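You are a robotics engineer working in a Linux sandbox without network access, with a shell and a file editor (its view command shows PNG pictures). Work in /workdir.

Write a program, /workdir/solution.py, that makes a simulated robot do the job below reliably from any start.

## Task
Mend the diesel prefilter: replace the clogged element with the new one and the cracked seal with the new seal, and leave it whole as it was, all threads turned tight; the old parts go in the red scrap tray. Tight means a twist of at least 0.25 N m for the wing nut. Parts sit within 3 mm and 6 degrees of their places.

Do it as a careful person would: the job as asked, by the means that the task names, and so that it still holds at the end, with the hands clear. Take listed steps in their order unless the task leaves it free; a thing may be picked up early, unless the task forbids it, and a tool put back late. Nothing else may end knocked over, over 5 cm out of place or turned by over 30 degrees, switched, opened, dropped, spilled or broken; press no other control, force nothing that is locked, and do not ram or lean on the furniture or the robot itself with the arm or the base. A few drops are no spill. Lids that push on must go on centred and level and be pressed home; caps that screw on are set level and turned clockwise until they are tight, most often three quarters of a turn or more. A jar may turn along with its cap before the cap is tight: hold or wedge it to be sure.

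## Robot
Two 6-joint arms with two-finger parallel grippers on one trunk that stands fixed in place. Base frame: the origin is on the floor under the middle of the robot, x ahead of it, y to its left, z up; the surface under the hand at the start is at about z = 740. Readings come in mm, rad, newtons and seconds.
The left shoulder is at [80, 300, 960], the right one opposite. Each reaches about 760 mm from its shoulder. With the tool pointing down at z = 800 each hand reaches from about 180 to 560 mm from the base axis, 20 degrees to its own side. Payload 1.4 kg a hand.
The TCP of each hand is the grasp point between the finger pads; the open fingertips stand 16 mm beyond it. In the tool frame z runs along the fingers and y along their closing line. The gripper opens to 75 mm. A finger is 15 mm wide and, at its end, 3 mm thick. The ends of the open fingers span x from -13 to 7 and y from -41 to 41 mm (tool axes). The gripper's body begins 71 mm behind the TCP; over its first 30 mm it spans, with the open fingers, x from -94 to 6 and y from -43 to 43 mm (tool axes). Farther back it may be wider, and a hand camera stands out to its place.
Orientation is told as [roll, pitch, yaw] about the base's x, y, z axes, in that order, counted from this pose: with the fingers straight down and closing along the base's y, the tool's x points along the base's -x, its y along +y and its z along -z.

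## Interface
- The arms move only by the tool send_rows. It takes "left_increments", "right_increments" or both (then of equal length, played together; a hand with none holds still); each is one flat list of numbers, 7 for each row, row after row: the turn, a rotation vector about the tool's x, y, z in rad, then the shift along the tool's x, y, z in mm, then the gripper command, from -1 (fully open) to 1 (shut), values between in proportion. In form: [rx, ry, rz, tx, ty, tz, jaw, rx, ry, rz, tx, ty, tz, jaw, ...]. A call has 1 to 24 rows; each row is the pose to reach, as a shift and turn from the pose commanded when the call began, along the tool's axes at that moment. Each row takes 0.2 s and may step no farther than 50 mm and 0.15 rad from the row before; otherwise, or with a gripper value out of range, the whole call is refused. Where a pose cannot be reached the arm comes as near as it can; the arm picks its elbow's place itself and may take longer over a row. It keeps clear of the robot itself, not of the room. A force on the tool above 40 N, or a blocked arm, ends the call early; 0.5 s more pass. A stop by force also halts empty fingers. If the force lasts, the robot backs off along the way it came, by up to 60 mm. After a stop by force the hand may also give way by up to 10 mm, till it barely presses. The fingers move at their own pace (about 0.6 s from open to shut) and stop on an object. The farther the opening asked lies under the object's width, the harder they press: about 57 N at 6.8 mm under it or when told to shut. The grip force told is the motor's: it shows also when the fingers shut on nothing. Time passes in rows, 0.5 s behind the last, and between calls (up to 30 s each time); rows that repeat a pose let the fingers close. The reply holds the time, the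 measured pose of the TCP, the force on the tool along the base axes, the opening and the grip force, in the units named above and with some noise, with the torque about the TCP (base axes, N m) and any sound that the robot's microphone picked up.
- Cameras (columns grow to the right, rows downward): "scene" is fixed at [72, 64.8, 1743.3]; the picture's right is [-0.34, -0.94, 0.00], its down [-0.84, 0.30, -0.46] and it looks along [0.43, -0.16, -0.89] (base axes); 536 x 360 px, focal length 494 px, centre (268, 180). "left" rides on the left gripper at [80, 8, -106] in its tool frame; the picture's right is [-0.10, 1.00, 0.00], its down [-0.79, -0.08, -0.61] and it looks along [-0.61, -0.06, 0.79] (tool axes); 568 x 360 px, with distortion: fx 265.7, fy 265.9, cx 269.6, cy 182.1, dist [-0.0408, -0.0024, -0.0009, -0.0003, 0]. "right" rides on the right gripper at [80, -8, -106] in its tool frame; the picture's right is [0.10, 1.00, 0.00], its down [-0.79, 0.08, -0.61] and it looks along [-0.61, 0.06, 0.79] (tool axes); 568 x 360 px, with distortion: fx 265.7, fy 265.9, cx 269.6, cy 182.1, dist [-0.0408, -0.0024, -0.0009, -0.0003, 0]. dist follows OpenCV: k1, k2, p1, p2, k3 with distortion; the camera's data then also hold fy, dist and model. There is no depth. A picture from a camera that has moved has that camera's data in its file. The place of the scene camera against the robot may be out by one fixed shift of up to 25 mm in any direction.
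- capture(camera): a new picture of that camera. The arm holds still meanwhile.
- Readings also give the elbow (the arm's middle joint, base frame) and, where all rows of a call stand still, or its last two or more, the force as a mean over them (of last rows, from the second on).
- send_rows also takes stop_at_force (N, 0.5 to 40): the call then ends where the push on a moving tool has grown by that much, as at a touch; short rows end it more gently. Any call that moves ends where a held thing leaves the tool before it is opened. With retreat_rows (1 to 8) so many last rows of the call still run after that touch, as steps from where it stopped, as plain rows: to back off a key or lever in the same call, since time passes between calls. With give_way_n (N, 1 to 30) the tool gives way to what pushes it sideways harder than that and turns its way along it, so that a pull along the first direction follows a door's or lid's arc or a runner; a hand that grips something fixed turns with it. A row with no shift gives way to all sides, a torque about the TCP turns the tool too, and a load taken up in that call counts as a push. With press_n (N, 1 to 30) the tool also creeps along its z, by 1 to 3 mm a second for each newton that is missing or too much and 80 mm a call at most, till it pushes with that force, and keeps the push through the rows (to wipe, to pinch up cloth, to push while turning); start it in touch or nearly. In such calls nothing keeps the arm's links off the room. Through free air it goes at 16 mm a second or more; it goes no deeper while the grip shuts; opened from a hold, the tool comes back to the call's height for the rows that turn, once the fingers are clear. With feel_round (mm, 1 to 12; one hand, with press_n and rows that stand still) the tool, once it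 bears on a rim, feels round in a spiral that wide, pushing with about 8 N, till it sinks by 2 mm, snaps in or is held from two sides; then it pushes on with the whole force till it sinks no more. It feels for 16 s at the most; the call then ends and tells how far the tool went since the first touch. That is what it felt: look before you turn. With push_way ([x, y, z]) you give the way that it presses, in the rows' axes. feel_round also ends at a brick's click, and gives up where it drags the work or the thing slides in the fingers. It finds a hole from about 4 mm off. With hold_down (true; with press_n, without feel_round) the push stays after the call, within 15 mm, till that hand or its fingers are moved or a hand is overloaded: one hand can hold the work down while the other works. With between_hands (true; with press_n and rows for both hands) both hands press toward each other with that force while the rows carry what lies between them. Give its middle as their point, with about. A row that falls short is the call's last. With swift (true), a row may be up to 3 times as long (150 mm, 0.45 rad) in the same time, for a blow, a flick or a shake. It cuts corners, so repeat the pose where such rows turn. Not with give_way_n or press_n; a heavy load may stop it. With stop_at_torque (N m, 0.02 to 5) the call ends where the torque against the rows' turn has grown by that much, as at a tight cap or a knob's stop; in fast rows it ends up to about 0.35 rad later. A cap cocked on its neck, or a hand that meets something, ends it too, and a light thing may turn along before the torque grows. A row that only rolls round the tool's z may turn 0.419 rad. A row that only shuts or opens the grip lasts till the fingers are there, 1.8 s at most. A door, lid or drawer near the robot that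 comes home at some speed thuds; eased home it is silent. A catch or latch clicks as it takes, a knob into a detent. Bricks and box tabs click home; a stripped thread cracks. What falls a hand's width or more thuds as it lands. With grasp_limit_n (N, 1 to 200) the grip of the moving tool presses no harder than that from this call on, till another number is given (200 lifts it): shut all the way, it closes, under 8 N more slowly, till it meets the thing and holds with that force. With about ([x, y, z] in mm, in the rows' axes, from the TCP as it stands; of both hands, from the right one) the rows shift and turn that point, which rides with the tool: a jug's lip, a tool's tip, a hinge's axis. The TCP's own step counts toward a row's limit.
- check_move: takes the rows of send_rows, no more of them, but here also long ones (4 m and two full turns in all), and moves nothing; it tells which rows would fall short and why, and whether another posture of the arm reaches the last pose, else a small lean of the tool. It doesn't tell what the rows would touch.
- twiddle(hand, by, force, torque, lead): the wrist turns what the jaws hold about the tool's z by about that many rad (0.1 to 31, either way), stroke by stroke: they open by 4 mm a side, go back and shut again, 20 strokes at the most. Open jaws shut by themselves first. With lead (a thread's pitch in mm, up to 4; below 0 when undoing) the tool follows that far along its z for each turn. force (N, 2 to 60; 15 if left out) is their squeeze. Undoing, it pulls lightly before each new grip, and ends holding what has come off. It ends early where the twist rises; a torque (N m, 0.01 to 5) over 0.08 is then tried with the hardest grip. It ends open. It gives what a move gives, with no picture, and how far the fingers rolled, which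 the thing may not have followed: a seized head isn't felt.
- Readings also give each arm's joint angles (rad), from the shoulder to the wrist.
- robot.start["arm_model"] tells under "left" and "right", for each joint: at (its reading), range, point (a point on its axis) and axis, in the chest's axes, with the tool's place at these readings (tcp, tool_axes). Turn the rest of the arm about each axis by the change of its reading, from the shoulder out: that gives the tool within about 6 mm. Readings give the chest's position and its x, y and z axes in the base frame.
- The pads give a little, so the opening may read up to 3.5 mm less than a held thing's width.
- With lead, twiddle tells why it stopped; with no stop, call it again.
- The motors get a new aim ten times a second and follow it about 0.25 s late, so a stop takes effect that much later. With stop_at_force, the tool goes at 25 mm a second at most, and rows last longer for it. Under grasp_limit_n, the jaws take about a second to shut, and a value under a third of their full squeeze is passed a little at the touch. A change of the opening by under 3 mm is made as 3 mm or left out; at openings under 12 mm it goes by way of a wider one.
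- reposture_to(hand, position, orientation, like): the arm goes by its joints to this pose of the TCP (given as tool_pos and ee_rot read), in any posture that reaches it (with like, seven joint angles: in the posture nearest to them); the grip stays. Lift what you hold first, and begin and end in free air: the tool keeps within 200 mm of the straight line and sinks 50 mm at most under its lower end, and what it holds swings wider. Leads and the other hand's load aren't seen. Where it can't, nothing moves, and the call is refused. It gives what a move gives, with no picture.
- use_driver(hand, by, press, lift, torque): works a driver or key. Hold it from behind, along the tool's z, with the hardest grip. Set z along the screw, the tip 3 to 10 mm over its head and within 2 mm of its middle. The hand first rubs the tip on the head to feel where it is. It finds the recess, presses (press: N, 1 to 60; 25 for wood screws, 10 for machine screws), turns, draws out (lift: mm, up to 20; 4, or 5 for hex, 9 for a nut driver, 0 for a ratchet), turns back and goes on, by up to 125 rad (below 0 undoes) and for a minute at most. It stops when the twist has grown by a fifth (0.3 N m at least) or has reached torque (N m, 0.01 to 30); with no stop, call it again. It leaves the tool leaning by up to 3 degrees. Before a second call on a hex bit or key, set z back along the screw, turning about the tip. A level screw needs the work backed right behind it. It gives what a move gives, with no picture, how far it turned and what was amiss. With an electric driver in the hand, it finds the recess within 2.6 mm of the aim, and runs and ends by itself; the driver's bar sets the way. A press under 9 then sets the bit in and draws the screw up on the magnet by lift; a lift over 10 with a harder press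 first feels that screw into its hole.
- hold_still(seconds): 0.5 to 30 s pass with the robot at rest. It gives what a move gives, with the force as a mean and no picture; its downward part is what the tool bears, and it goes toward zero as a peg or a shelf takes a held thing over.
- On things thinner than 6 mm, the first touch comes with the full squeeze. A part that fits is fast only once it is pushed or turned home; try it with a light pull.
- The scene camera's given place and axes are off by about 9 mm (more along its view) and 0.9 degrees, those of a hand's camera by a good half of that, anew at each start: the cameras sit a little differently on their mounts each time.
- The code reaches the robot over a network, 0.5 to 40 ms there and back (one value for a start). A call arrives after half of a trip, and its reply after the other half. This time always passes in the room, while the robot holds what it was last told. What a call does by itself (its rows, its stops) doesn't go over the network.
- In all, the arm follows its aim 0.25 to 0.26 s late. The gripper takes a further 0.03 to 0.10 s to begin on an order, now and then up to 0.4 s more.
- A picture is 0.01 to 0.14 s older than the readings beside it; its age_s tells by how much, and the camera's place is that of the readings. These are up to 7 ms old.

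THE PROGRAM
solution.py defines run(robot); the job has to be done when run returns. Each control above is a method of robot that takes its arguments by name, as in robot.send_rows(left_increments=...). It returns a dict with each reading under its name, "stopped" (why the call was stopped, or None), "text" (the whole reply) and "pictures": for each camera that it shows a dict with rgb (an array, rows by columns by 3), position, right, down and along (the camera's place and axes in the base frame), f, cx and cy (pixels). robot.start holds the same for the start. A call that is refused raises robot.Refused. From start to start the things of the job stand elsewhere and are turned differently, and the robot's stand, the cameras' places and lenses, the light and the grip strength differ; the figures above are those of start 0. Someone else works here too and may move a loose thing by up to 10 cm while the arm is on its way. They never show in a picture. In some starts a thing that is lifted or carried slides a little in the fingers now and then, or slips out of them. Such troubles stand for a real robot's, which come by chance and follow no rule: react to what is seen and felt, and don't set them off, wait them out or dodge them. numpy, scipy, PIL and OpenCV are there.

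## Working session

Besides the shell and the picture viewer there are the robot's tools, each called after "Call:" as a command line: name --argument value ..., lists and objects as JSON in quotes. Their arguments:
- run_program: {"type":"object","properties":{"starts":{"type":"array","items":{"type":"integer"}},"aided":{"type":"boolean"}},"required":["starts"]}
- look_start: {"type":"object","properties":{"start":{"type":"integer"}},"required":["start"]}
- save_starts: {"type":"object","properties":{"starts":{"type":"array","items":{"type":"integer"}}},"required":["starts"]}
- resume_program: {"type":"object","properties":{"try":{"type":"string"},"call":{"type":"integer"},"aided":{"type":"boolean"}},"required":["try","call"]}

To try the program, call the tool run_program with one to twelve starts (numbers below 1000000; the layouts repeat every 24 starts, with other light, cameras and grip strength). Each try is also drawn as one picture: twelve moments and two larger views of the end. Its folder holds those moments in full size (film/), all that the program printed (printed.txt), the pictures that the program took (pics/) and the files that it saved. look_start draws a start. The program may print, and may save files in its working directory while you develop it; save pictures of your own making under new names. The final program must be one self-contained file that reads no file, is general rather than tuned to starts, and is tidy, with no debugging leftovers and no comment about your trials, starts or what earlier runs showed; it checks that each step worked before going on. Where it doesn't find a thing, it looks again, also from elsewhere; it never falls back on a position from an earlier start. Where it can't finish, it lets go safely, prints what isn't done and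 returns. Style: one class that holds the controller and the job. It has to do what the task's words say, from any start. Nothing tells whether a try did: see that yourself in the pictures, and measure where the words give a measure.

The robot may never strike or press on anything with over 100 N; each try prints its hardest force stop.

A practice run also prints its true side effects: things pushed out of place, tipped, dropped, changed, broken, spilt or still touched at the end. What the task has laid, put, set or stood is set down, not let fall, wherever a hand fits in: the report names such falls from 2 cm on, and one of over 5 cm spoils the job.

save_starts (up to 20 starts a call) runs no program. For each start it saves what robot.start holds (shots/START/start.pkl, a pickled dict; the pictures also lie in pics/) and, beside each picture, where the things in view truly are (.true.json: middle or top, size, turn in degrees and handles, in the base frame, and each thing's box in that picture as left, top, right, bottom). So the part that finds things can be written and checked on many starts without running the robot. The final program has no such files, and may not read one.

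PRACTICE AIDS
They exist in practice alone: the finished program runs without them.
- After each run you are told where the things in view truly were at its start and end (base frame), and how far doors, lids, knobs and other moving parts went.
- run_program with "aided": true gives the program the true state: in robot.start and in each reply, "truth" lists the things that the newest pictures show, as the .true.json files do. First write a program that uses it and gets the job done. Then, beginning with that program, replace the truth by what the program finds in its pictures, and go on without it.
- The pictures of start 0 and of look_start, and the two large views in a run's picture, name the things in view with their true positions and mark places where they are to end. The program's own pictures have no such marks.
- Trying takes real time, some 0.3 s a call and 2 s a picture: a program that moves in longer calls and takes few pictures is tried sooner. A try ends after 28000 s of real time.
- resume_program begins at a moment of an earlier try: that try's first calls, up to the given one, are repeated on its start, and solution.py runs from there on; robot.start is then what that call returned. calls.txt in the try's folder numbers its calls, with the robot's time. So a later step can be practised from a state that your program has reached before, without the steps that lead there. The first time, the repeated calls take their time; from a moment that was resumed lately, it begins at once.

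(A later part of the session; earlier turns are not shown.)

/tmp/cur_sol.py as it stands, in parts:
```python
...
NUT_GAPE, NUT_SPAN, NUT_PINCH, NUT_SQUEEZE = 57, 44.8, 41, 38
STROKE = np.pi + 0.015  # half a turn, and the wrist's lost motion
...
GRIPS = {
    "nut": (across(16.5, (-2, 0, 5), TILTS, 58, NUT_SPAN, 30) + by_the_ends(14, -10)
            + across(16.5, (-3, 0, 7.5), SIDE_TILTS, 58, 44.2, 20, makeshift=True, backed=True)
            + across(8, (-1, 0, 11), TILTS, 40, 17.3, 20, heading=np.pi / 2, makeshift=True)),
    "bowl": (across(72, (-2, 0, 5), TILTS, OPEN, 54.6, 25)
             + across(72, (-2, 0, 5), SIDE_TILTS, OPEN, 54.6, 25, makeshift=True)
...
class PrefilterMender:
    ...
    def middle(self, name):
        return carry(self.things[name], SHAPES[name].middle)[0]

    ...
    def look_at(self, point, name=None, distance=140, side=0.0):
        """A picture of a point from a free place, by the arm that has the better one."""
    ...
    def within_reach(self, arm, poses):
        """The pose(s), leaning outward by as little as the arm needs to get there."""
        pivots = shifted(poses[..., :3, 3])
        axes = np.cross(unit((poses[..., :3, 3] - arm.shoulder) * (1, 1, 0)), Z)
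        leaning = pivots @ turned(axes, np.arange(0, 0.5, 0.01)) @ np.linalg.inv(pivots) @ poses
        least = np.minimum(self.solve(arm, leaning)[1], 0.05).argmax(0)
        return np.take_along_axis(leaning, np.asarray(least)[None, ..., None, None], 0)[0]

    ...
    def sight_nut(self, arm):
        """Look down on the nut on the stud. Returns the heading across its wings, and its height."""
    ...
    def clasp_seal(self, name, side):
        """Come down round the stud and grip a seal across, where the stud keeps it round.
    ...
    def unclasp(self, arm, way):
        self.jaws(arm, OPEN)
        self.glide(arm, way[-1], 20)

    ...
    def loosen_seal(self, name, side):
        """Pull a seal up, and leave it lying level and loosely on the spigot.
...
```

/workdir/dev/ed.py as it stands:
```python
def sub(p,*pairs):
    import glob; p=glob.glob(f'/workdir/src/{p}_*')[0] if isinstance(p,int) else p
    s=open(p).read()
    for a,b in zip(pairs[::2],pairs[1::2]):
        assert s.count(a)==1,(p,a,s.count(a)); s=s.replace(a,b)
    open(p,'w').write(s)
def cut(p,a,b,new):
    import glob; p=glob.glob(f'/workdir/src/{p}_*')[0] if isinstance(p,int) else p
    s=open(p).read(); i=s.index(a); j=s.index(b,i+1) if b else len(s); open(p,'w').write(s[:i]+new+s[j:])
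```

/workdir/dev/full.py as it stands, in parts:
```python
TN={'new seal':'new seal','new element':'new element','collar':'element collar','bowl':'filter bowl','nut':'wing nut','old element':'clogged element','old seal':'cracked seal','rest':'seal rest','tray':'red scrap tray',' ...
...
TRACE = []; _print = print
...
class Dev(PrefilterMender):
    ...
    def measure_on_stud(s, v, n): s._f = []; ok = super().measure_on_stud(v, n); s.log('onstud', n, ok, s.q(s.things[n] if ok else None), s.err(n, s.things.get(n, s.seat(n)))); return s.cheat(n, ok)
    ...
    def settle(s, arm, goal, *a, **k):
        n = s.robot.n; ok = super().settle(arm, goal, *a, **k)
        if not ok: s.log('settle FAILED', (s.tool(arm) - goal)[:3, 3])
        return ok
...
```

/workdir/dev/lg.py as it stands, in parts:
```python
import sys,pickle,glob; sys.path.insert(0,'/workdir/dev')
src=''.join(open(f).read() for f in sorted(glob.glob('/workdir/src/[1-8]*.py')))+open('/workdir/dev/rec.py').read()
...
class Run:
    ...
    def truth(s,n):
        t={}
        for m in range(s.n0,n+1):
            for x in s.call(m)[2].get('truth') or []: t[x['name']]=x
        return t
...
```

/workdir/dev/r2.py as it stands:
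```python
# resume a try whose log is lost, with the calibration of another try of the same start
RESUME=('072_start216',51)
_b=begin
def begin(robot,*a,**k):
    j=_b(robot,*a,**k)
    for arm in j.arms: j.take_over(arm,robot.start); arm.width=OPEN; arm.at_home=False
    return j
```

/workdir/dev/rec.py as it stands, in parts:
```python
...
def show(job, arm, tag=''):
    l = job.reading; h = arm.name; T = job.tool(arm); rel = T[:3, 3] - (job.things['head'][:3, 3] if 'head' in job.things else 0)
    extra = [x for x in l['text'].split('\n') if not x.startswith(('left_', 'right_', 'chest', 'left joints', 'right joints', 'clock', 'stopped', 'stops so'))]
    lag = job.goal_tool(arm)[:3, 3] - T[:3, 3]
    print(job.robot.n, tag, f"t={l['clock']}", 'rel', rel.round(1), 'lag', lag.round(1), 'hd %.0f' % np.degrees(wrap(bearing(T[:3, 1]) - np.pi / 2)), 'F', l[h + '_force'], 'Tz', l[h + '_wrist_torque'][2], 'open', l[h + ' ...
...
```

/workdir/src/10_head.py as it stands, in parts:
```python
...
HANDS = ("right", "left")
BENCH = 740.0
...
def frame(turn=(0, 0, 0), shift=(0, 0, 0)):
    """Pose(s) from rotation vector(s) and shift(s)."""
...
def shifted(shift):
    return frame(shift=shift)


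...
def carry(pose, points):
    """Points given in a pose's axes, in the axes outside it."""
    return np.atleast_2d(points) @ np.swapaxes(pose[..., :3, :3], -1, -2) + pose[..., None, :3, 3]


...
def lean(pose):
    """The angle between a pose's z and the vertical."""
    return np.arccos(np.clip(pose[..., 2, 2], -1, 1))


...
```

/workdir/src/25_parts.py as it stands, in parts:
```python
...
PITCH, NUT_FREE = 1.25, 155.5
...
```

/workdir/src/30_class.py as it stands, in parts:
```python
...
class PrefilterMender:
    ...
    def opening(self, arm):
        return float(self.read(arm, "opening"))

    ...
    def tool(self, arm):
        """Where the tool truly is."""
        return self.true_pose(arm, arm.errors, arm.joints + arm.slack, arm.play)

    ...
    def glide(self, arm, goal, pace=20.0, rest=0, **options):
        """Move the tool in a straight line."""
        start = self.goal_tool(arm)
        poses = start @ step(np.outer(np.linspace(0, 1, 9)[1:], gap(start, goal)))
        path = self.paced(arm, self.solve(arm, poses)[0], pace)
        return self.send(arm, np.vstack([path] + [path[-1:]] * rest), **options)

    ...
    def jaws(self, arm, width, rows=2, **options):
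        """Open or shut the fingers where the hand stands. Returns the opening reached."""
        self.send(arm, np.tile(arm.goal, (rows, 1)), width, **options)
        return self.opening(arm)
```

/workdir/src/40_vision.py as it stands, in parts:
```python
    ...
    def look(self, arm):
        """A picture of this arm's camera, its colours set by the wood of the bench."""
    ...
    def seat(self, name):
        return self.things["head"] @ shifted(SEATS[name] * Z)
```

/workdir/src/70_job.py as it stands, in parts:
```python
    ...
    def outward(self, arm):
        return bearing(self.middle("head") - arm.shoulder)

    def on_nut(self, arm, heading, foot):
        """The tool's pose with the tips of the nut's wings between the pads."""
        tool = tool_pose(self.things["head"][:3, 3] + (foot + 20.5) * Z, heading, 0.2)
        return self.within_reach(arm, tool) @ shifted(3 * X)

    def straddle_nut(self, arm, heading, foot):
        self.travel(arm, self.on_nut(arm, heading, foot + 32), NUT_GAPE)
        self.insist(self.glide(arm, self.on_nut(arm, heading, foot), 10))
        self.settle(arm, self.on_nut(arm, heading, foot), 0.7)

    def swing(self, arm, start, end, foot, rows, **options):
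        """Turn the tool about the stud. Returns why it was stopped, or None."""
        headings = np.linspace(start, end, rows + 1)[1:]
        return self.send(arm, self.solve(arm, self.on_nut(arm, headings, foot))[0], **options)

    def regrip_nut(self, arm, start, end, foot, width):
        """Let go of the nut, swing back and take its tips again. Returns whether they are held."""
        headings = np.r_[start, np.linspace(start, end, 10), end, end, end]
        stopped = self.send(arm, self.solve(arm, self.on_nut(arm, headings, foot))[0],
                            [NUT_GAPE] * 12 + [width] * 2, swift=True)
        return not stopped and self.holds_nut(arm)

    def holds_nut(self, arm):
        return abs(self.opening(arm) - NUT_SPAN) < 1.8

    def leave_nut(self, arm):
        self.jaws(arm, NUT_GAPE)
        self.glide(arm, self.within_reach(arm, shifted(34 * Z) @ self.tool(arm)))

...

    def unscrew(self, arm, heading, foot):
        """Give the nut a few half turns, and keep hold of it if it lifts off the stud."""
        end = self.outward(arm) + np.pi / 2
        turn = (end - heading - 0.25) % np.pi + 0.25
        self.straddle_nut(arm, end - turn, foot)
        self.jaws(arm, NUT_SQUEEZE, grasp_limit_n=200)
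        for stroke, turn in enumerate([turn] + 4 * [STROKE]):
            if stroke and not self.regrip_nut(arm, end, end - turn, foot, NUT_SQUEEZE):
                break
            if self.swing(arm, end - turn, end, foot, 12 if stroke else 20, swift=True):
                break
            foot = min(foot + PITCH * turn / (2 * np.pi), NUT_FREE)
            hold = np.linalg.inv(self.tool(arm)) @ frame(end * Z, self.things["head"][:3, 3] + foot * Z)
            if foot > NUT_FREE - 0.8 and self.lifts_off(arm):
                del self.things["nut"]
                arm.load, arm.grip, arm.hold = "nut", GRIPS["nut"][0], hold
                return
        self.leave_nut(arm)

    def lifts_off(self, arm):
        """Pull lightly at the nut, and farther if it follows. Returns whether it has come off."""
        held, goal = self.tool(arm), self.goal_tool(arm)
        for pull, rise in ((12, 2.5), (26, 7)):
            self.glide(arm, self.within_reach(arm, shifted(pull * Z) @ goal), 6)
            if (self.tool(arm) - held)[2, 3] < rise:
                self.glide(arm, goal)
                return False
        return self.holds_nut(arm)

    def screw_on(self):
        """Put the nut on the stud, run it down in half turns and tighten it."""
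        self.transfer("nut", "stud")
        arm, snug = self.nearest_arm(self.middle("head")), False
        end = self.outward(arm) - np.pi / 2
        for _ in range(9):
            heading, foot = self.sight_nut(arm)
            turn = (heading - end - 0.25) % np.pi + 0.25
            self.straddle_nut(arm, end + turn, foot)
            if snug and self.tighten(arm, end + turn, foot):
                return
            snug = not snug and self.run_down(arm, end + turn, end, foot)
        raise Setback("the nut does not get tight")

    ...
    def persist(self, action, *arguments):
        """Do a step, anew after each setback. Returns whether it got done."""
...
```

```bash
cd /workdir && cat dev/ed.py && python - <<'EOF'
import sys; sys.path.insert(0,'/workdir/dev')
from ed import *
cut(70,'    def unscrew(self','    def screw_on(self','''    def unscrew(self, arm, heading, foot):
        """Give the nut a few half turns, pulling lightly near the thread's end. Keep it if it comes off."""
        end = self.outward(arm) + np.pi / 2
        turn = (end - heading - 0.25) % np.pi + 0.25
        self.straddle_nut(arm, end - turn, foot)
        self.jaws(arm, NUT_SQUEEZE, grasp_limit_n=200)
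        for stroke, turn in enumerate([turn] + 4 * [STROKE]):
            if stroke and not self.regrip_nut(arm, end, end - turn, foot, NUT_SQUEEZE):
                break
            nut = frame((end - turn) * Z, self.things["head"][:3, 3] + foot * Z)
            hold = np.linalg.inv(self.tool(arm)) @ nut
            foot = min(foot + PITCH * turn / (2 * np.pi), NUT_FREE)
            pull = 12 * (foot > NUT_FREE - 1.2 - self.setbacks)
            if pull:
                self.swing(arm, end - turn, end - turn, foot + pull, 2)
            if self.swing(arm, end - turn, end, foot + pull, 12 if stroke else 20, swift=True):
                break
            if pull and self.lifts_off(arm, self.on_nut(arm, end, foot)):
                del self.things["nut"]
                arm.load, arm.grip, arm.hold = "nut", GRIPS["nut"][0], hold
                return
        self.leave_nut(arm)

    def lifts_off(self, arm, pose):
        """Pull the nut up from this pose of the tool. Returns whether it has come off."""
        self.glide(arm, self.within_reach(arm, shifted(26 * Z) @ pose), 6)
        if (self.tool(arm) - pose)[2, 3] < 10:
            self.glide(arm, pose)
            return False
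        return self.holds_nut(arm)

''')
EOF
sed -n '/def unscrew/,/def screw_on/p' src/70_job.py | tail -5; sed -n 630,650p runs/070_start216/calls.txt | tr '\n' ';'
cat > dev/x4.py <<'EOF'
class X4(Dev):
    def mend(s):
        s.persist(s.take_off_nut); _print('\n'.join(TRACE))
Dev=X4
EOF
dev/mk full.py r2.py x4.py
```

```text
def sub(p,*pairs):
    import glob; p=glob.glob(f'/workdir/src/{p}_*')[0] if isinstance(p,int) else p
    s=open(p).read()
    for a,b in zip(pairs[::2],pairs[1::2]):
        assert s.count(a)==1,(p,a,s.count(a)); s=s.replace(a,b)
    open(p,'w').write(s)
def cut(p,a,b,new):
    import glob; p=glob.glob(f'/workdir/src/{p}_*')[0] if isinstance(p,int) else p
    s=open(p).read(); i=s.index(a); j=s.index(b,i+1) if b else len(s); open(p,'w').write(s[:i]+new+s[j:])
            self.glide(arm, pose)
            return False
        return self.holds_nut(arm)

    def screw_on(self):
630 923.5 s send_rows;631 923.5 s capture;632 927.3 s send_rows;633 932.8 s send_rows;634 933.5 s send_rows;635 935.6 s send_rows;636 936.5 s send_rows;637 938.1 s send_rows;638 939.3 s send_rows;639 940.1 s send_rows;640 940.8 s send_rows;641 941.5 s send_rows;642 942.2 s send_rows;643 943.0 s send_rows;644 943.7 s send_rows;645 944.8 s send_rows;646 946.5 s send_rows;647 950.7 s send_rows;648 951.5 s send_rows;649 951.5 s capture;650 956.5 s send_rows;
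```

Call:
resume_program --try "070_start216" --call 117 --aided true

```text
start 216: the program ran to its end; ended at 262 s after 43 calls; force stops 0; side effects: none; picture: runs/075_start216/film.png
truly, at the start (base frame, mm): new seal middle [472.0, -271.0, 755.0], turned -96.0 degrees; new element middle [381.0, -235.0, 770.0], turned 101.0 degrees; element collar middle [500.0, -150.0, 872.0], turned -90.0 degrees; filter bowl middle [500.0, -150.0, 842.0], turned -90.0 degrees; wing nut middle [500.0, -150.0, 899.0], turned -90.0 degrees; clogged element middle [500.0, -150.0, 833.0], turned -90.0 degrees; cracked seal middle [500.0, -150.0, 793.0], turned -90.0 degrees; scrap top [500.0, 120.0, 744.0], turned -90.0 degrees; seal rest middle [472.0, -271.0, 746.0], turned -96.0 degrees; red scrap tray middle [500.0, 120.0, 755.0], turned -90.0 degrees; leaflet middle [735.0, -116.0, 873.0], turned -79.0 degrees
truly, at the end (base frame, mm): new seal middle [472.0, -271.0, 755.0], turned -96.0 degrees; new element middle [381.0, -235.0, 770.0], turned 101.0 degrees; element collar middle [500.0, -150.0, 872.0], turned -90.0 degrees; filter bowl middle [500.0, -150.0, 842.0], turned -90.0 degrees; wing nut middle [340.0, -136.0, 752.0], turned 70.0 degrees; clogged element middle [500.0, -150.0, 833.0], turned -90.0 degrees; cracked seal middle [500.0, -150.0, 793.0], turned -90.0 degrees; scrap top [500.0, 120.0, 744.0], turned -90.0 degrees; seal rest middle [472.0, -271.0, 746.0], turned -96.0 degrees; red scrap tray middle [500.0, 120.0, 755.0], turned -90.0 degrees; leaflet middle [735.0, -116.0, 873.0], turned -79.0 degrees
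51 t206 == STEP take_off_nut
55 t208 head right False shift 0.0
55 t208 onstud nut True [0.81 0.93 63] at [  0.2   0.  167.1] lean 0 err [0.2 0.  0.6] tilt 0 yawerr 0
61 t218 !! stopped in row 5 (right hand): the held thing left the tool; the commanded pose  @ take_off_nut/unscrew/swing
66 t224 head right False shift 0.0
66 t224 onstud nut True [0.84 0.88 60] at [  0.4   0.  166.3] lean 0 err [ 0.4  0.  -0.2] tilt 0 yawerr -0
74 t234 settle FAILED [-1.83 -0.23 -1.86]
82 t249 load nut [0.54 0.84 53] change 2.5 7 open 44.3 at [-164.9   14.9   55.2] lean 3 err [1.1 0.9 0.2] tilt 0 yawerr 4
85 t253 load nut [0.55 0.90 57] change 0.1 0 open 44.3 at [-159.2   14.9   55.9] lean 0 err [ 0.8  0.9 -0.1] tilt 3 yawerr 3
87 t255 let go nut off [ 0.   0.  -0.5] F [-0.8 -1.1  3.8]
94 t262 measure nut True [0.89 0.91 60] at [-159.4   15.8   11.7] lean 0 err [0.6 1.8 0.2] tilt 0 yawerr -1
t=262
```

```bash
cd /workdir && cat > dev/x4.py <<'EOF'
_q=print
class X4(Dev):
    def mend(s):
        global print
        arm=s.arms[HANDS.index('right')]
        heading,foot=s.sight_nut(arm); print=_print
        end = s.outward(arm) + np.pi / 2; turn = (end - heading - 0.25) % np.pi + 0.25; h=end-turn
        s.straddle_nut(arm,h,foot)
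        def see(t): show(s,arm,t); s.look(arm); t=s.robot.truth['wing nut']; _print('   ',t['yaw'],t['foot_top_z']); return t['centre'][2]>908
        s.jaws(arm,NUT_SQUEEZE,grasp_limit_n=200); see('shut')
        for a,up in PLAN:
            s.swing(arm,h+a,h+a,foot+up,2)
            if see(f'a{a} up{up}'): break
Dev=X4
PLAN=[(.04,0),(.08,0),(.12,0),(.12,6),(.12,12),(.12,18),(.12,26),(.12,35),(.08,26),(.04,26),(0,26),(.1,26)]
EOF
dev/mk full.py r2.py x4.py
```

```text
(no output)
```

Call:
resume_program --try "070_start216" --call 117 --aided true

```text
start 216: the program ran to its end; ended at 224 s after 24 calls; force stops 0; side effects: pf nut is still touched; picture: runs/076_start216/film.png
truly, at the start (base frame, mm): new seal middle [472.0, -271.0, 755.0], turned -96.0 degrees; new element middle [381.0, -235.0, 770.0], turned 101.0 degrees; element collar middle [500.0, -150.0, 872.0], turned -90.0 degrees; filter bowl middle [500.0, -150.0, 842.0], turned -90.0 degrees; wing nut middle [500.0, -150.0, 899.0], turned -90.0 degrees; clogged element middle [500.0, -150.0, 833.0], turned -90.0 degrees; cracked seal middle [500.0, -150.0, 793.0], turned -90.0 degrees; scrap top [500.0, 120.0, 744.0], turned -90.0 degrees; seal rest middle [472.0, -271.0, 746.0], turned -96.0 degrees; red scrap tray middle [500.0, 120.0, 755.0], turned -90.0 degrees; leaflet middle [735.0, -116.0, 873.0], turned -79.0 degrees
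truly, at the end (base frame, mm): new seal middle [472.0, -271.0, 755.0], turned -96.0 degrees; new element middle [381.0, -235.0, 770.0], turned 101.0 degrees; filter bowl middle [500.0, -150.0, 842.0], turned -90.0 degrees; wing nut middle [501.0, -150.0, 912.0], turned 16.0 degrees; clogged element middle [500.0, -150.0, 833.0], turned -90.0 degrees; cracked seal middle [500.0, -150.0, 793.0], turned -90.0 degrees; scrap top [500.0, 120.0, 744.0], turned -90.0 degrees; seal rest middle [472.0, -271.0, 746.0], turned -96.0 degrees; leaflet middle [735.0, -116.0, 873.0], turned -79.0 degrees; red scrap tray middle [500.0, 120.0, 755.0], turned -90.0 degrees
63 t218 settle FAILED [-1.08  0.3   1.7 ]
64 shut t=219.6 rel [ -1.    3.4 177.7] lag [-0.6 -0.3 -0.6] hd -79 F [1.6, 0.6, -0.3] Tz -0.04 open 44.6 56.4  
    10.0 [895.0, 919.0]
66 a0.04 up0 t=220.5 rel [ -0.5   3.3 177.4] lag [-0.2  0.3 -1.5] hd -76 F [-3.7, -1.3, 0.0] Tz -0.1 open 44.6 56.3  
    12.0 [895.0, 919.0]
68 a0.08 up0 t=221.4 rel [ -0.7   3.  177.4] lag [-0.3 -0.2 -2.4] hd -74 F [2.0, 0.2, 2.5] Tz -0.05 open 44.6 56.2  
    14.0 [895.0, 919.0]
70 a0.12 up0 t=222.4 rel [ -1.1   2.9 177.2] lag [ 0.2 -0.2 -2. ] hd -73 F [-1.6, -0.1, 0.9] Tz -0.24 open 44.6 56.3  
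    16.0 [895.0, 919.0]
72 a0.12 up6 t=223.3 rel [ -1.2   2.6 177.8] lag [0.4 0.2 4. ] hd -73 F [-5.1, -1.0, -1.7] Tz -0.21 open 44.6 55.9  
    16.0 [895.0, 919.0]
74 a0.12 up12 t=224.2 rel [ -0.6   2.3 183.2] lag [-0.3  0.5  4.3] hd -72 F [-5.5, -0.8, -3.0] Tz -0.05 open 44.6 56.5  
    16.0 [900.0, 924.0]
t=224
```

```bash
cd /workdir && python - <<'EOF'
import sys; sys.path.insert(0,'/workdir/dev')
from ed import *
cut(70,'            pull = 12 * (foot','    def screw_on(self','''            pull = 26 * (foot > NUT_FREE - 1.2 - self.setbacks)
            if pull:
                self.glide(arm, self.on_nut(arm, end - turn, foot + pull), 6)
            if self.swing(arm, end - turn, end, foot + pull, 12 if stroke and not pull else 22, swift=True):
                break
            if (self.tool(arm) @ hold - nut)[2, 3] > 11 and self.holds_nut(arm):
                del self.things["nut"]
                arm.load, arm.grip, arm.hold = "nut", GRIPS["nut"][0], hold
                return
            if pull:
                self.glide(arm, self.on_nut(arm, end, foot))
        self.leave_nut(arm)

''')
EOF
cat > dev/x4.py <<'EOF'
class X4(Dev):
    def mend(s):
        s.persist(s.take_off_nut); _print('\n'.join(TRACE))
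Dev=X4
EOF
dev/mk full.py r2.py x4.py
```

```text
(no output)
```

Call:
resume_program --try "070_start216" --call 117 --aided true

```text
start 216: the program ran to its end; ended at 237 s after 22 calls; force stops 0; side effects: none; picture: runs/077_start216/film.png
truly, at the start (base frame, mm): new seal middle [472.0, -271.0, 755.0], turned -96.0 degrees; new element middle [381.0, -235.0, 770.0], turned 101.0 degrees; element collar middle [500.0, -150.0, 872.0], turned -90.0 degrees; filter bowl middle [500.0, -150.0, 842.0], turned -90.0 degrees; wing nut middle [500.0, -150.0, 899.0], turned -90.0 degrees; clogged element middle [500.0, -150.0, 833.0], turned -90.0 degrees; cracked seal middle [500.0, -150.0, 793.0], turned -90.0 degrees; scrap top [500.0, 120.0, 744.0], turned -90.0 degrees; seal rest middle [472.0, -271.0, 746.0], turned -96.0 degrees; red scrap tray middle [500.0, 120.0, 755.0], turned -90.0 degrees; leaflet middle [735.0, -116.0, 873.0], turned -79.0 degrees
truly, at the end (base frame, mm): new seal middle [472.0, -271.0, 755.0], turned -96.0 degrees; new element middle [381.0, -235.0, 770.0], turned 101.0 degrees; element collar middle [500.0, -150.0, 872.0], turned -90.0 degrees; filter bowl middle [500.0, -150.0, 842.0], turned -90.0 degrees; wing nut middle [338.0, -136.0, 752.0], turned 179.0 degrees; clogged element middle [500.0, -150.0, 833.0], turned -90.0 degrees; cracked seal middle [500.0, -150.0, 793.0], turned -90.0 degrees; scrap top [500.0, 120.0, 744.0], turned -90.0 degrees; seal rest middle [472.0, -271.0, 746.0], turned -96.0 degrees; red scrap tray middle [500.0, 120.0, 755.0], turned -90.0 degrees; leaflet middle [735.0, -116.0, 873.0], turned -79.0 degrees
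51 t206 == STEP take_off_nut
55 t208 head right False shift 0.0
55 t208 onstud nut True [0.81 0.93 64] at [  0.   -0.  167.3] lean 0 err [ 0.  -0.   0.8] tilt 0 yawerr 0
64 t227 load nut [0.64 0.98 63] change 2.2 3 open 44.6 at [-160.7   14.7   57.3] lean 1 err [0.3 1.7 0.8] tilt 2 yawerr 0
66 t229 let go nut off [-0.6  0.3 -0.4] F [-1.5  0.4  5. ]
73 t237 measure nut True [0.92 0.73 49] at [-161.2   16.5   11.6] lean 0 err [0.8 2.5 0.1] tilt 0 yawerr 1
t=237
```

```bash
cd /workdir && python - <<'EOF'
import sys; sys.path.insert(0,'/workdir/dev')
from ed import *
sub(70,'''            if (self.tool(arm) @ hold - nut)[2, 3] > 11 and self.holds_nut(arm):
''','''            if (self.tool(arm) @ hold - nut)[2, 3] > 11:
                if self.opening(arm) < NUT_SQUEEZE + 1.5:
                    break
''')
EOF
cat > dev/x5.py <<'EOF'
def from_truth(s):
    s.fc=np.array([500,-150,BENCH]); H=s.things['head']
    for n,p in {'nut':(-120,-225,0),'bowl':(-171,59,0),'collar':(-14,-212,0),'old element':(-14,220,4)}.items(): s.things[n]=H@shifted(p)
class X5(Dev):
    def mend(s):
        from_truth(s); n='old seal'; arms=s.arms; fit=s.fit_arms
        for arm in arms:
            s.fit_arms=lambda:[arm]
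            for side in (0,.6,1.2,-.6,-1.2):
                v=s.look_at(carry(s.seat(n),[0,0,3])[0],n,side=side); s.measure_on_stud(v,n)
        del s.fit_arms
        for st in s.robot.states.values(): st.pop('fit_arms',0)
        _print('\n'.join(TRACE))
Dev=X5
EOF
dev/mk full.py r2.py x5.py
```

```text
(no output)
```

Call:
resume_program --try "070_start216" --call 649 --aided true

```text
start 216: the program ran to its end; ended at 990 s after 32 calls; force stops 0; side effects: none; picture: runs/078_start216/film.png
truly, at the start (base frame, mm): new seal middle [472.0, -271.0, 755.0], turned -96.0 degrees; new element middle [381.0, -235.0, 770.0], turned 101.0 degrees; element collar middle [500.0, -150.0, 872.0], turned -90.0 degrees; filter bowl middle [500.0, -150.0, 842.0], turned -90.0 degrees; wing nut middle [500.0, -150.0, 899.0], turned -90.0 degrees; clogged element middle [500.0, -150.0, 833.0], turned -90.0 degrees; cracked seal middle [500.0, -150.0, 793.0], turned -90.0 degrees; scrap top [500.0, 120.0, 744.0], turned -90.0 degrees; seal rest middle [472.0, -271.0, 746.0], turned -96.0 degrees; red scrap tray middle [500.0, 120.0, 755.0], turned -90.0 degrees; leaflet middle [735.0, -116.0, 873.0], turned -79.0 degrees
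truly, at the end (base frame, mm): new seal middle [472.0, -271.0, 755.0], turned -96.0 degrees; new element middle [381.0, -235.0, 770.0], turned 101.0 degrees; element collar middle [485.0, -362.0, 749.0], turned -106.0 degrees; filter bowl middle [328.0, -90.0, 786.0], turned -107.0 degrees; wing nut middle [380.0, -375.0, 752.0], turned -62.0 degrees; cracked seal middle [501.0, -150.0, 802.0], turned -89.0 degrees; scrap top [500.0, 120.0, 744.0], turned -90.0 degrees; red scrap tray middle [500.0, 120.0, 755.0], turned -90.0 degrees; seal rest middle [472.0, -271.0, 746.0], turned -96.0 degrees; leaflet middle [735.0, -116.0, 873.0], turned -79.0 degrees
55 t955 onstud old seal True [0.80 0.77 48] at [ 0.1 -0.3 63.8] lean 5 err [-0.9 -0.3  1.8] tilt 6
58 t958 onstud old seal True [0.84 0.71 46] at [ 0.1 -0.2 63.7] lean 5 err [-0.9 -0.2  1.7] tilt 6
61 t961 onstud old seal True [0.85 0.71 46] at [ 0.3 -0.4 63.6] lean 5 err [-0.7 -0.4  1.6] tilt 6
64 t966 onstud old seal True [0.78 0.90 56] at [ 0.2  0.2 63.8] lean 6 err [-0.8  0.2  1.8] tilt 6
67 t969 onstud old seal True [0.79 0.77 48] at [ 0.4 -0.  63.1] lean 6 err [-0.6 -0.   1.1] tilt 6
71 t978 head left True shift 1.6
71 t978 onstud old seal True [0.61 0.78 43] at [ 0.7  0.2 62.9] lean 6 err [-0.3  0.2  0.9] tilt 6
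74 t982 onstud old seal True [0.71 0.86 50] at [ 0.2 -0.  63.1] lean 6 err [-0.8 -0.   1.1] tilt 6
77 t984 onstud old seal True [0.69 0.84 49] at [ 0.3 -0.  63. ] lean 6 err [-0.7 -0.   1. ] tilt 6
80 t988 onstud old seal True [0.48 0.76 42] at [ 0.9 -0.2 62.1] lean 6 err [-0.1 -0.2  0.1] tilt 6
83 t990 onstud old seal True [0.56 0.75 42] at [ 0.7 -0.2 62.1] lean 6 err [-0.3 -0.2  0.1] tilt 6
t=990
```

```bash
cd /workdir && cat src/40_vision.py; cat dev/v6.py; grep -n "def hoop" -A22 src/20_shapes.py
```

```text
    # ------------------------------------------------------------ seeing

    def look(self, arm):
        """A picture of this arm's camera, its colours set by the wood of the bench."""
        picture = self.robot.capture(camera=arm.name)["pictures"][arm.name]
        image = cv2.GaussianBlur(np.asarray(picture["rgb"], np.float32), (0, 0), 0.6)
        red, blue = self.tints(image)
        wood = (red > 0.12) & (red < 0.5) & (blue < -0.2) & (blue > -0.7) & (image[..., 0] > 60)
        if wood.mean() > 0.05:
            arm.gain = np.float32([163, 125, 86]) / np.median(image[wood], axis=0)
        image = image * arm.gain
        red, blue = self.tints(image)
        view = SimpleNamespace(arm=arm, lens=picture, colours=None, opening=self.opening(arm),
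                               image=np.dstack([image, 25 * red - 50 * blue]),
                               joints=arm.joints, play=arm.play, slack=arm.slack)
        view.clear = self.clear_of_fingers(view)
        return view

    @staticmethod
    def tints(image):
        logs = np.log(image[..., :3] + 10)
        return logs[..., 0] - logs[..., 1], logs[..., 2] - logs[..., 1]

    def colours(self, view):
        """For each colour and pixel: 1 where it is that colour, -1 where not, 0 where unknown."""
        if view.colours is None:
            red, blue = self.tints(view.image)
            light = view.image[..., :3].mean(2)
            grey = (0.24 - np.hypot(red - 0.02, blue + 0.02)) / 0.06
            wood = np.minimum((1 - np.hypot((red - 0.29) / 0.2, (blue + 0.38) / 0.2)) / 0.25,
                              (light - 55) / 15)
            maps = np.clip([
                wood, grey, np.minimum(grey, (light - 125) / 25),
                np.minimum(grey, (30 - np.abs(light - 55)) / 12), (36 - view.image[..., 0]) / 10,
                np.minimum(red - 0.58, blue + 0.38) / 0.1,
                np.minimum((blue - 0.25) / 0.1, (light - 42) / 10),
                np.minimum(-0.15 - red, -0.15 - blue) / 0.1,
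                (-0.62 - blue) / 0.08, (-0.43 - blue) / 0.06], -1, 1)
            maps = np.array([cv2.GaussianBlur(layer, (0, 0), 1.0) for layer in maps])
            view.colours = np.pad(maps * view.clear, ((0, 0), (1, 1), (1, 1)))
        return view.colours

    def view_tool(self, view):
        return self.true_pose(view.arm, view.arm.errors, view.joints + view.slack, view.play)

    def camera(self, view):
        return self.view_tool(view) @ view.arm.mount @ step(view.arm.errors[MOUNT])

    @staticmethod
    def project(view, points):
        """Pixels of points given in the camera's axes."""
        lens = view.lens
        depth = np.maximum(points[..., 2], 0.6 * np.hypot(points[..., 0], points[..., 1]) + 1e-6)
        x, y = points[..., 0] / depth, points[..., 1] / depth
        k1, k2, p1, p2, k3 = lens["dist"]
        square = x * x + y * y
        scale = 1 + square * (k1 + square * (k2 + square * k3))
        column = lens["f"] * (x * scale + 2 * p1 * x * y + p2 * (square + 2 * x * x))
        row = lens["fy"] * (y * scale + 2 * p2 * x * y + p1 * (square + 2 * y * y))
        return np.stack([column + lens["cx"] - 0.5, row + lens["cy"] - 0.5], -1)

    def clear_of_fingers(self, view):
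        """The pixels that the gripper leaves free."""
        to_camera = np.linalg.inv(view.arm.mount @ step(view.arm.errors[MOUNT]))
        finger = np.r_[[(7, 31, -73), (7, 25, -55)], FINGER_OUTLINE, [(-90, 2, -71)]]
        outlines = [(finger + Y * view.opening / 2) * (1, side, 1) for side in (1, -1)]
        outlines.append([(7, -62, -69), (7, 62, -69), (7, 62, -130), (7, -62, -130)])
        covered = np.zeros(view.image.shape[:2], np.uint8)
        for outline in outlines:
            pixels = self.project(view, carry(to_camera, outline))
            cv2.fillPoly(covered, [np.round(pixels).astype(np.int32)], 1)
        covered[[0, -1]] = covered[:, [0, -1]] = 1
        return cv2.dilate(covered, np.ones((7, 7), np.uint8)) == 0

    def in_sight(self, view, points, but=()):
        """Which points the camera sees past the fingers and past the known things."""
        camera = self.camera(view)
        pixels = self.project(view, carry(np.linalg.inv(camera), points))
        pixels = np.clip(np.round(pixels), 0, np.array(view.clear.shape[::-1]) - 1).astype(int)
        held = {view.arm.load: self.view_tool(view) @ view.arm.hold} if view.arm.load else {}
        in_tool = np.abs(carry(np.linalg.inv(self.view_tool(view)), points))
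        between_fingers = (in_tool < (35, view.opening / 2 + 1, 35)).all(1) & (view.opening > 22)
        clear = view.clear[pixels[:, 1], pixels[:, 0]] | between_fingers
        return clear & ~self.hidden(camera[:3, 3], points, but, held)

    def hidden(self, eye, points, but=(), held=()):
        """Which points the known things hide from the eye."""
        hidden = np.zeros(len(points), bool)
        for name, pose in {**self.things, **dict(held)}.items():
            if name not in but:
                local = carry(np.linalg.inv(pose), np.r_[points, [eye]])
                for solid in SHAPES[name].cylinders:
                    hidden |= behind(local[:-1], local[-1], solid, 1.5) & ~self.touches(local[:-1], solid)
                    hidden |= behind(local[:-1], local[-1], solid, -0.7)
        return hidden

    @staticmethod
    def touches(points, solid):
        x, y, radius, foot, top = solid
        return ((np.hypot(points[:, 0] - x, points[:, 1] - y) < radius + 2)
                & (points[:, 2] > foot - 2) & (points[:, 2] < top + 2))

    def visible_edges(self, view, name, pose):
        """A thing's edges that this view can show, in the thing's axes."""
        eye = carry(np.linalg.inv(pose), self.camera(view)[:3, 3])[0]
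        edges = SHAPES[name].edges(eye)
        seen = self.in_sight(view, carry(pose, edges[:, :3]), but=[name])
        for solid in SHAPES[name].cylinders:
            seen &= ~behind(edges[:, :3], eye, solid, -0.7)
        return edges[seen]

    def trace(self, view, relative, edges, reach):
        """Search across each edge. Returns the pixels found, their normals, and which count."""
        pixels = self.project(view, carry(relative, edges[:, :3]))
        along = unit(self.project(view, carry(relative, edges[:, :3] + 0.1 * edges[:, 3:6]))
                     - pixels)
        normals = along[:, ::-1] * (-1, 1)
        offsets = np.arange(-reach - 1, reach + 1.01, 0.25)
        across = pixels[:, None] + offsets[:, None] * normals[:, None]
        profile = sum(cv2.remap(view.image, np.float32(across + k * along[:, None]), None,
                                cv2.INTER_LINEAR, borderMode=cv2.BORDER_REPLICATE)
                      for k in (-1, 0, 1)) / 3
        slope, offsets = (profile[:, 6:] - profile[:, :-6]) / 1.5, offsets[3:-3]
        strength = np.where(edges[:, 6:].any(1)[:, None], (slope * edges[:, None, 6:]).sum(2),
                            np.linalg.norm(slope, axis=2) / np.sqrt(3))
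        before, at, after = strength[:, :-2], strength[:, 1:-1], strength[:, 2:]
        merit = at * (at >= before) * (at >= after) * np.exp(-0.5 * (offsets[1:-1] / reach) ** 2)
        best = np.arange(len(edges)), merit.argmax(1)
        fine = (before - after)[best] / (2 * (before - 2 * at + after)[best] - 1e-9)
        found = offsets[1:-1][best[1]] + 0.25 * np.clip(fine, -1, 1)
        return pixels + found[:, None] * normals, normals, merit[best] > 3

    def align(self, view, edges_of, expected, doubt, start, reaches=(5, 3, 2, 1.5)):
        """Fit a pose to the edges in the view, given where it is expected and how surely.

        Returns the pose, the share and number of edges that match, and what the picture
        alone tells: an information matrix and its pull away from the fitted pose.
        """
        pose, prior, to_camera = start, np.linalg.inv(doubt), np.linalg.inv(self.camera(view))
        for reach in reaches:
            edges, relative = edges_of(pose), to_camera @ pose
            if len(edges) < 6:
                return SimpleNamespace(pose=start, share=0, count=0)
            pixels, normals, found = self.trace(view, relative, edges, reach)
            trials = relative @ step(np.r_[np.zeros((1, 6)), 1e-4 * np.eye(6)])
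            misses = ((self.project(view, carry(trials, edges[:, :3])) - pixels) * normals).sum(2)
            miss, slope = misses[0], (misses[1:] - misses[0]).T / 1e-4
            change, back = np.zeros(6), gap(pose, expected)
            for scale in np.geomspace(reach, reach / 4, 6):
                weighted = slope.T * 1.5 * found / (1 + ((miss + slope @ change) / scale) ** 2)
                change = np.linalg.solve(weighted @ slope + prior, prior @ back - weighted @ miss)
            pose, miss = pose @ step(change), miss + slope @ change
        matched = found & (np.abs(miss) < 0.9)
        return SimpleNamespace(pose=pose, share=matched.mean(), count=matched.sum(),
                               information=weighted @ slope, pull=-weighted @ miss)

    def likeness(self, view, patches, poses):
        """How well the colours in the view suit each pose, from -1 to 1."""
        total = np.zeros(len(poses))
        for first in range(0, len(poses), 4000):
            relative = np.linalg.inv(self.camera(view)) @ poses[first:first + 4000]
            points = carry(relative, patches[:, :3])
            normals = patches[:, 3:6] @ np.swapaxes(relative[:, :3, :3], 1, 2)
            maps = self.colours(view)
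            pixels = np.clip(self.project(view, points) + 1.5, 0,
                             np.array(maps.shape[:0:-1]) - 1).astype(int)
            slant = (normals * unit(points)).sum(2)
            weights = patches[:, 7] * (slant >= patches[:, 8]) * (slant <= patches[:, 9])
            values = maps[patches[:, 6].astype(int), pixels[..., 1], pixels[..., 0]]
            total[first:first + 4000] = (values * weights).sum(1) / np.abs(weights).sum(1)
        return total

    def home_in(self, view, patches, pose, doubt):
        """The pose near this one that suits the colours best, by narrowing random trials."""
        mean, cloud, prior = np.zeros(6), doubt, np.linalg.inv(doubt)
        for _ in range(7):
            trials = mean + self.random.normal(size=(600, 6)) @ np.linalg.cholesky(cloud).T
            trials[0] = mean
            merit = (self.likeness(view, patches, pose @ step(trials))
                     - 0.004 * ((trials @ prior) * trials).sum(1))
            best = trials[np.argsort(-merit)[:30]]
            mean, cloud = best[:10].mean(0), np.cov(best.T) + 0.002 * doubt
        return pose @ step(mean)

    # ------------------------------------------------------------ calibrating

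    def sight_fingers(self, view):
        """Measure from the open fingers how the camera sits on the hand."""
        arm, tool, edges = view.arm, self.view_tool(view), finger_edges(view.opening)
        swings = gap(np.eye(4), arm.mount @ step(np.diag(ERROR_SIZES[MOUNT]))
                     @ np.linalg.inv(arm.mount))
        starts = [(0, 0, 0)] if arm.finger_sightings else product((-1.2, 0, 1.2), repeat=3)
        fits = [self.align(view, lambda _: edges, tool, swings.T @ swings,
                           tool @ step(np.array(start) @ swings[:3]), (12, 7, 4, 2, 1.5))
                for start in starts]
        fit = max(fits, key=lambda fit: fit.share)
        if fit.share > 0.7:
            arm.finger_sightings.append(self.sighting(view, fit, spread(0.1, 0.001)))
            self.calibrate(arm)
            view.clear = self.clear_of_fingers(view)

    def sighting(self, view, fit, slack):
        """What a fit tells about the arm: a pose seen from the camera, and its weight."""
        doubt = np.linalg.inv(fit.information + np.linalg.inv(spread(30, 0.3)))
        seen = np.linalg.inv(self.camera(view)) @ fit.pose
        return SimpleNamespace(joints=view.joints, play=view.play, seen=seen,
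                               bias=doubt @ fit.pull,
                               weight=np.linalg.inv(np.linalg.cholesky(doubt + slack)))

    def head_miss(self, arm, errors, joints, play, seen):
        """How far from its place the head appears with these errors."""
        camera = self.true_pose(arm, errors, joints, play) @ arm.mount @ step(errors[MOUNT])
        return gap(self.things["head"], camera @ seen)

    def calibrate(self, arm):
        """Estimate the arm's errors from all sightings of the head and of the fingers."""
        def stacked(sightings, field):
            return np.array([getattr(sighting, field) for sighting in sightings])

        def misses(errors):
            rows = [gap(np.eye(4), arm.mount @ step(errors[MOUNT]) @ sighting.seen)
                    for sighting in arm.finger_sightings]
            if arm.sightings:
                rows += list(self.head_miss(arm, errors, *(
                    stacked(arm.sightings, field) for field in ("joints", "play", "seen"))))
            return np.einsum("nij,nj->ni", weights, rows + biases)

        everything = arm.finger_sightings + arm.sightings
        weights, biases = stacked(everything, "weight"), stacked(everything, "bias")
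        for attempt in range(3):
            miss = misses(arm.errors)
            trust = np.repeat(1 / (1 + (miss ** 2).sum(1) / 20 * (attempt > 0)), 6)
            slope = np.transpose([(misses(arm.errors + 1e-3 * nudge) - miss).ravel() / 1e-3
                                  for nudge in np.diag(ERROR_SIZES)])
            doubt = np.linalg.inv(slope.T @ (slope * trust[:, None]) + np.eye(30))
            pull = slope.T @ (trust * miss.ravel()) + (arm.errors - USUAL_ERRORS) / ERROR_SIZES
            arm.errors = arm.errors - ERROR_SIZES * (doubt @ pull)
        arm.doubt = doubt * np.outer(ERROR_SIZES, ERROR_SIZES)

    def sight_head(self, view, stack=("head",), start=None):
        """Fix the camera's place by the filter's head, and by parts that sit centred on it."""
        arm, head = view.arm, self.things["head"]

        def edges_of(pose):
            known = dict(self.things)
            moved = pose @ np.linalg.inv(head)
            self.things = {name: moved @ place for name, place in known.items()}
            edges = [self.visible_edges(view, name, self.things[name])
                     + SEATS.get(name, 0) * np.eye(10)[2] for name in stack]
            self.things = known
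            return np.concatenate(edges)

        seen = np.linalg.inv(self.camera(view)) @ head
        joints = view.joints + view.slack
        by_errors = np.transpose([self.head_miss(arm, arm.errors + nudge, joints, view.play, seen)
                                  for nudge in 1e-5 * np.eye(30)]) / 1e-5
        by_slack = self.head_miss(arm, arm.errors, joints + np.diag(JOINT_SLACK), view.play, seen).T
        doubt = by_errors @ arm.doubt @ by_errors.T + 6 * by_slack @ by_slack.T + spread(0.3, 0.001)
        if start is None:
            patches = np.concatenate([SHAPES[name].patches + SEATS.get(name, 0) * np.eye(10)[2]
                                      for name in stack])
            vague = np.trace(doubt[:3, :3]) > 4 ** 2
            start = self.home_in(view, patches, head, doubt) if vague else head
        fit = self.align(view, edges_of, head, doubt, start, (7, 5, 3, 2, 1.5))
        if fit.share < 0.6 or fit.count < 45:
            return False
        sighting = self.sighting(view, fit, by_slack @ by_slack.T)
        arm.sightings.append(sighting)
        self.calibrate(arm)
        miss = self.head_miss(arm, arm.errors, view.joints, view.play, sighting.seen)
        miss = sighting.weight.T @ sighting.weight @ (miss + sighting.bias)
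        view.slack = -JOINT_SLACK * (by_slack.T @ miss)
        if view.joints is arm.joints:
            arm.slack = view.slack
        return True

    def seat(self, name):
        return self.things["head"] @ shifted(SEATS[name] * Z)

# offline accuracy of measure / measure_on_stud / check_load / spot: v6.py PATTERN names...
from ds import *
import collections
G=collections.defaultdict(list); rng=np.random.default_rng(0); ims=[]
for s in samples(sys.argv[1],sys.argv[2:],300,40):
    j,v,k=copy.copy(s.j),s.v,s.name; j.things=dict(j.things); F=[]; rec=j.recognise; j.recognise=lambda *a,**kw:(F.append(rec(*a,**kw)),F[-1])[1]
    if int(s.tag.split("/")[1])<54: continue
    uv=px(j,v,carry(s.P,SHAPES[k].middle))[0]
    if abs(uv[0]-270)>90 or not 50<uv[1]<260: continue
    if s.sit=='stud' and any(o in j.things and j.on_stud(o) and SEATS[o]>SEATS[k] for o in SEATS if o!='bowl' and k!='bowl') or k=='bowl' and 'nut' in j.things and j.on_stud('nut'): continue
    if k=='tray' and (v.arm.load or s.dist<220) or s.sit=='stud' and k in RINGS and s.dist<200: continue
    if s.sit=='hand':
        if not s.near: continue
        W=j.view_tool(v); m=HT[k]/2*Z; v.arm.hold=shifted(rng.normal(size=3)*(1.2,.3,1.2)+(carry(s.P,m)-carry(W@v.arm.hold,m))[0]@W[:3,:3]*(1,0,1))@v.arm.hold; j.check_load(v.arm,v); P=j.view_tool(v)@v.arm.hold; ok=j.best(F).share>.5
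    elif s.sit=='stud': ok=j.measure_on_stud(v,k); P=j.best(F).pose
    else: j.things[k]=shifted(rng.normal(size=3)*(3,3,1))@s.P; ok=j.measure(v,k); P=j.things[k]
    f=min(F,key=lambda f:abs(f.pose-P).max()); m=HT[k]/2*Z; e=(carry(P,m)-carry(s.P,m))[0]; dl=np.degrees(lean(P))-s.tilt
    G[k,s.sit].append([ok,np.hypot(*e[:2]),e[2],dl,f.likeness,f.share,f.count])
    if not ok or np.linalg.norm(e)>(3.5 if s.near else 6) or abs(dl)>4: len(ims)<21 and print(s.tag,k,s.sit,ok,e.round(1),'lean %.0f/%d'%(dl+s.tilt,s.tilt),'[%.2f %.2f %d]'%(f.likeness,f.share,f.count)); ims.append(tile(s,f.pose,200))
for k in sorted(G):
    x=np.array(G[k],float); print(k,len(x),'ok %.2f'%x[:,0].mean(),'xy',np.percentile(x[:,1],[50,95]).round(1),'z',np.percentile(x[:,2],[5,50,95]).round(1),'lean',np.percentile(x[:,3],[5,95]).round(),'like',np.percentile(x[:,4],[5,50]),'share',np.percentile(x[:,5],[5,50]))
if ims: sheet(ims[:21],7)
76:def hoop(radius, thickness, height, eye, change, sparse):
77-    """The outline of a ring whose section is a rounded square, sparse where its shadow lies."""
78-    edges = rim(radius, height, 48, change)
79-    points, directions = edges[:, :3], edges[:, 3:6]
80-    across = unit(np.cross(directions, eye - points))
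81-    across *= thickness * (1 + 0.45 * across[:, 2:] ** 2 * (1 - across[:, 2:] ** 2))
82-    edges = np.r_[np.c_[points + across, directions, edges[:, 6:]],
83-                  np.c_[points - across, -directions, edges[:, 6:]]]
84-    return edges[(edges[:, 2] > height - thickness / 3) | (np.arange(len(edges)) % sparse == 0)]
85-
86-
87-def behind(points, eye, cylinder, grown=0.0):
88-    """Which points an upright cylinder (x, y, radius, foot, top) hides from the eye."""
89-    x, y, radius, foot, top = cylinder
90-    ray = eye - points + 1e-9
91-    ends = (np.array([[foot - grown], [top + grown]]) - points[:, 2]) / ray[:, 2]
92-    first, last = np.maximum(ends.min(0), 0), np.minimum(ends.max(0), 1)
93-    offset = points[:, :2] - (x, y)
94-    nearest = np.clip(-(offset * ray[:, :2]).sum(1) / (ray[:, :2] ** 2).sum(1), first, last)
95-    miss = np.linalg.norm(offset + nearest[:, None] * ray[:, :2], axis=1)
96-    return (first < last) & (miss < radius + grown)
97-
98-
```

```bash
cd /workdir && cat > dev/x6.py <<'EOF'
LIMIT = 14
class X6(Dev):
    def skew(s, n, rng):
        s.setbacks = 0; arm, way = s.clasp_seal(n, 1); s.glide(arm, shifted(24 * Z) @ way[0], 12); a = rng.random() * 7; r = rng.uniform(5, 8)
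        s.settle(arm, shifted([r * np.cos(a), r * np.sin(a), 22]) @ way[0], 0.8, 7 * Z, 1.5); s.unclasp(arm, way); s.last_seen = s.middle(n)
    def fit_arms(s): return [a for a in super().fit_arms() if getattr(s, 'only', None) in (None, a.name)]
    def views(s, n):
        got = []
        for s.only in HANDS:
            for side in (0, 1.2, -1.2):
                with suppress(Setback):
                    v = s.look_at(carry(s.seat(n), [0, 0, 3])[0], n, side=side)
                    if s.measure_on_stud(v, n): got.append((abs(np.degrees(lean(s.things[n])) - s.robot.truth[TN[n]]['tilt']), len(got), s.things[n]))
        s.only = None; s.things[n] = min(got)[2]
        return f"{s.robot.truth[TN[n]]['tilt']}:{sum(g[0] < 9 for g in got)}/{len(got)}"
    def mend(s):
        for st in [(s.survey,), (s.take_off_nut,), (s.transfer, 'bowl', 'bench'), (s.transfer, 'collar', 'bench'), (s.transfer, 'old element', 'tray')]: s.persist(*st)
        out = []; n = 'old seal'; rng = np.random.default_rng(int(s.reading['clock'] * 10))
        try:
            out.append(s.views(n))
            for i in range(2):
                s.loosen_seal(n, (1, -1)[i]); out.append(s.views(n))
                s.skew(n, rng); out.append(s.views(n))
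            out.append(s.persist(s.scrap_old_seal)); P = s.things.pop(n)
            with suppress(ValueError): out.append('empty ' + s.views(n))
        finally: _print(*out, sep=' | ')
Dev = X6
EOF
dev/mk full.py x6.py
```

```text
(no output)
```

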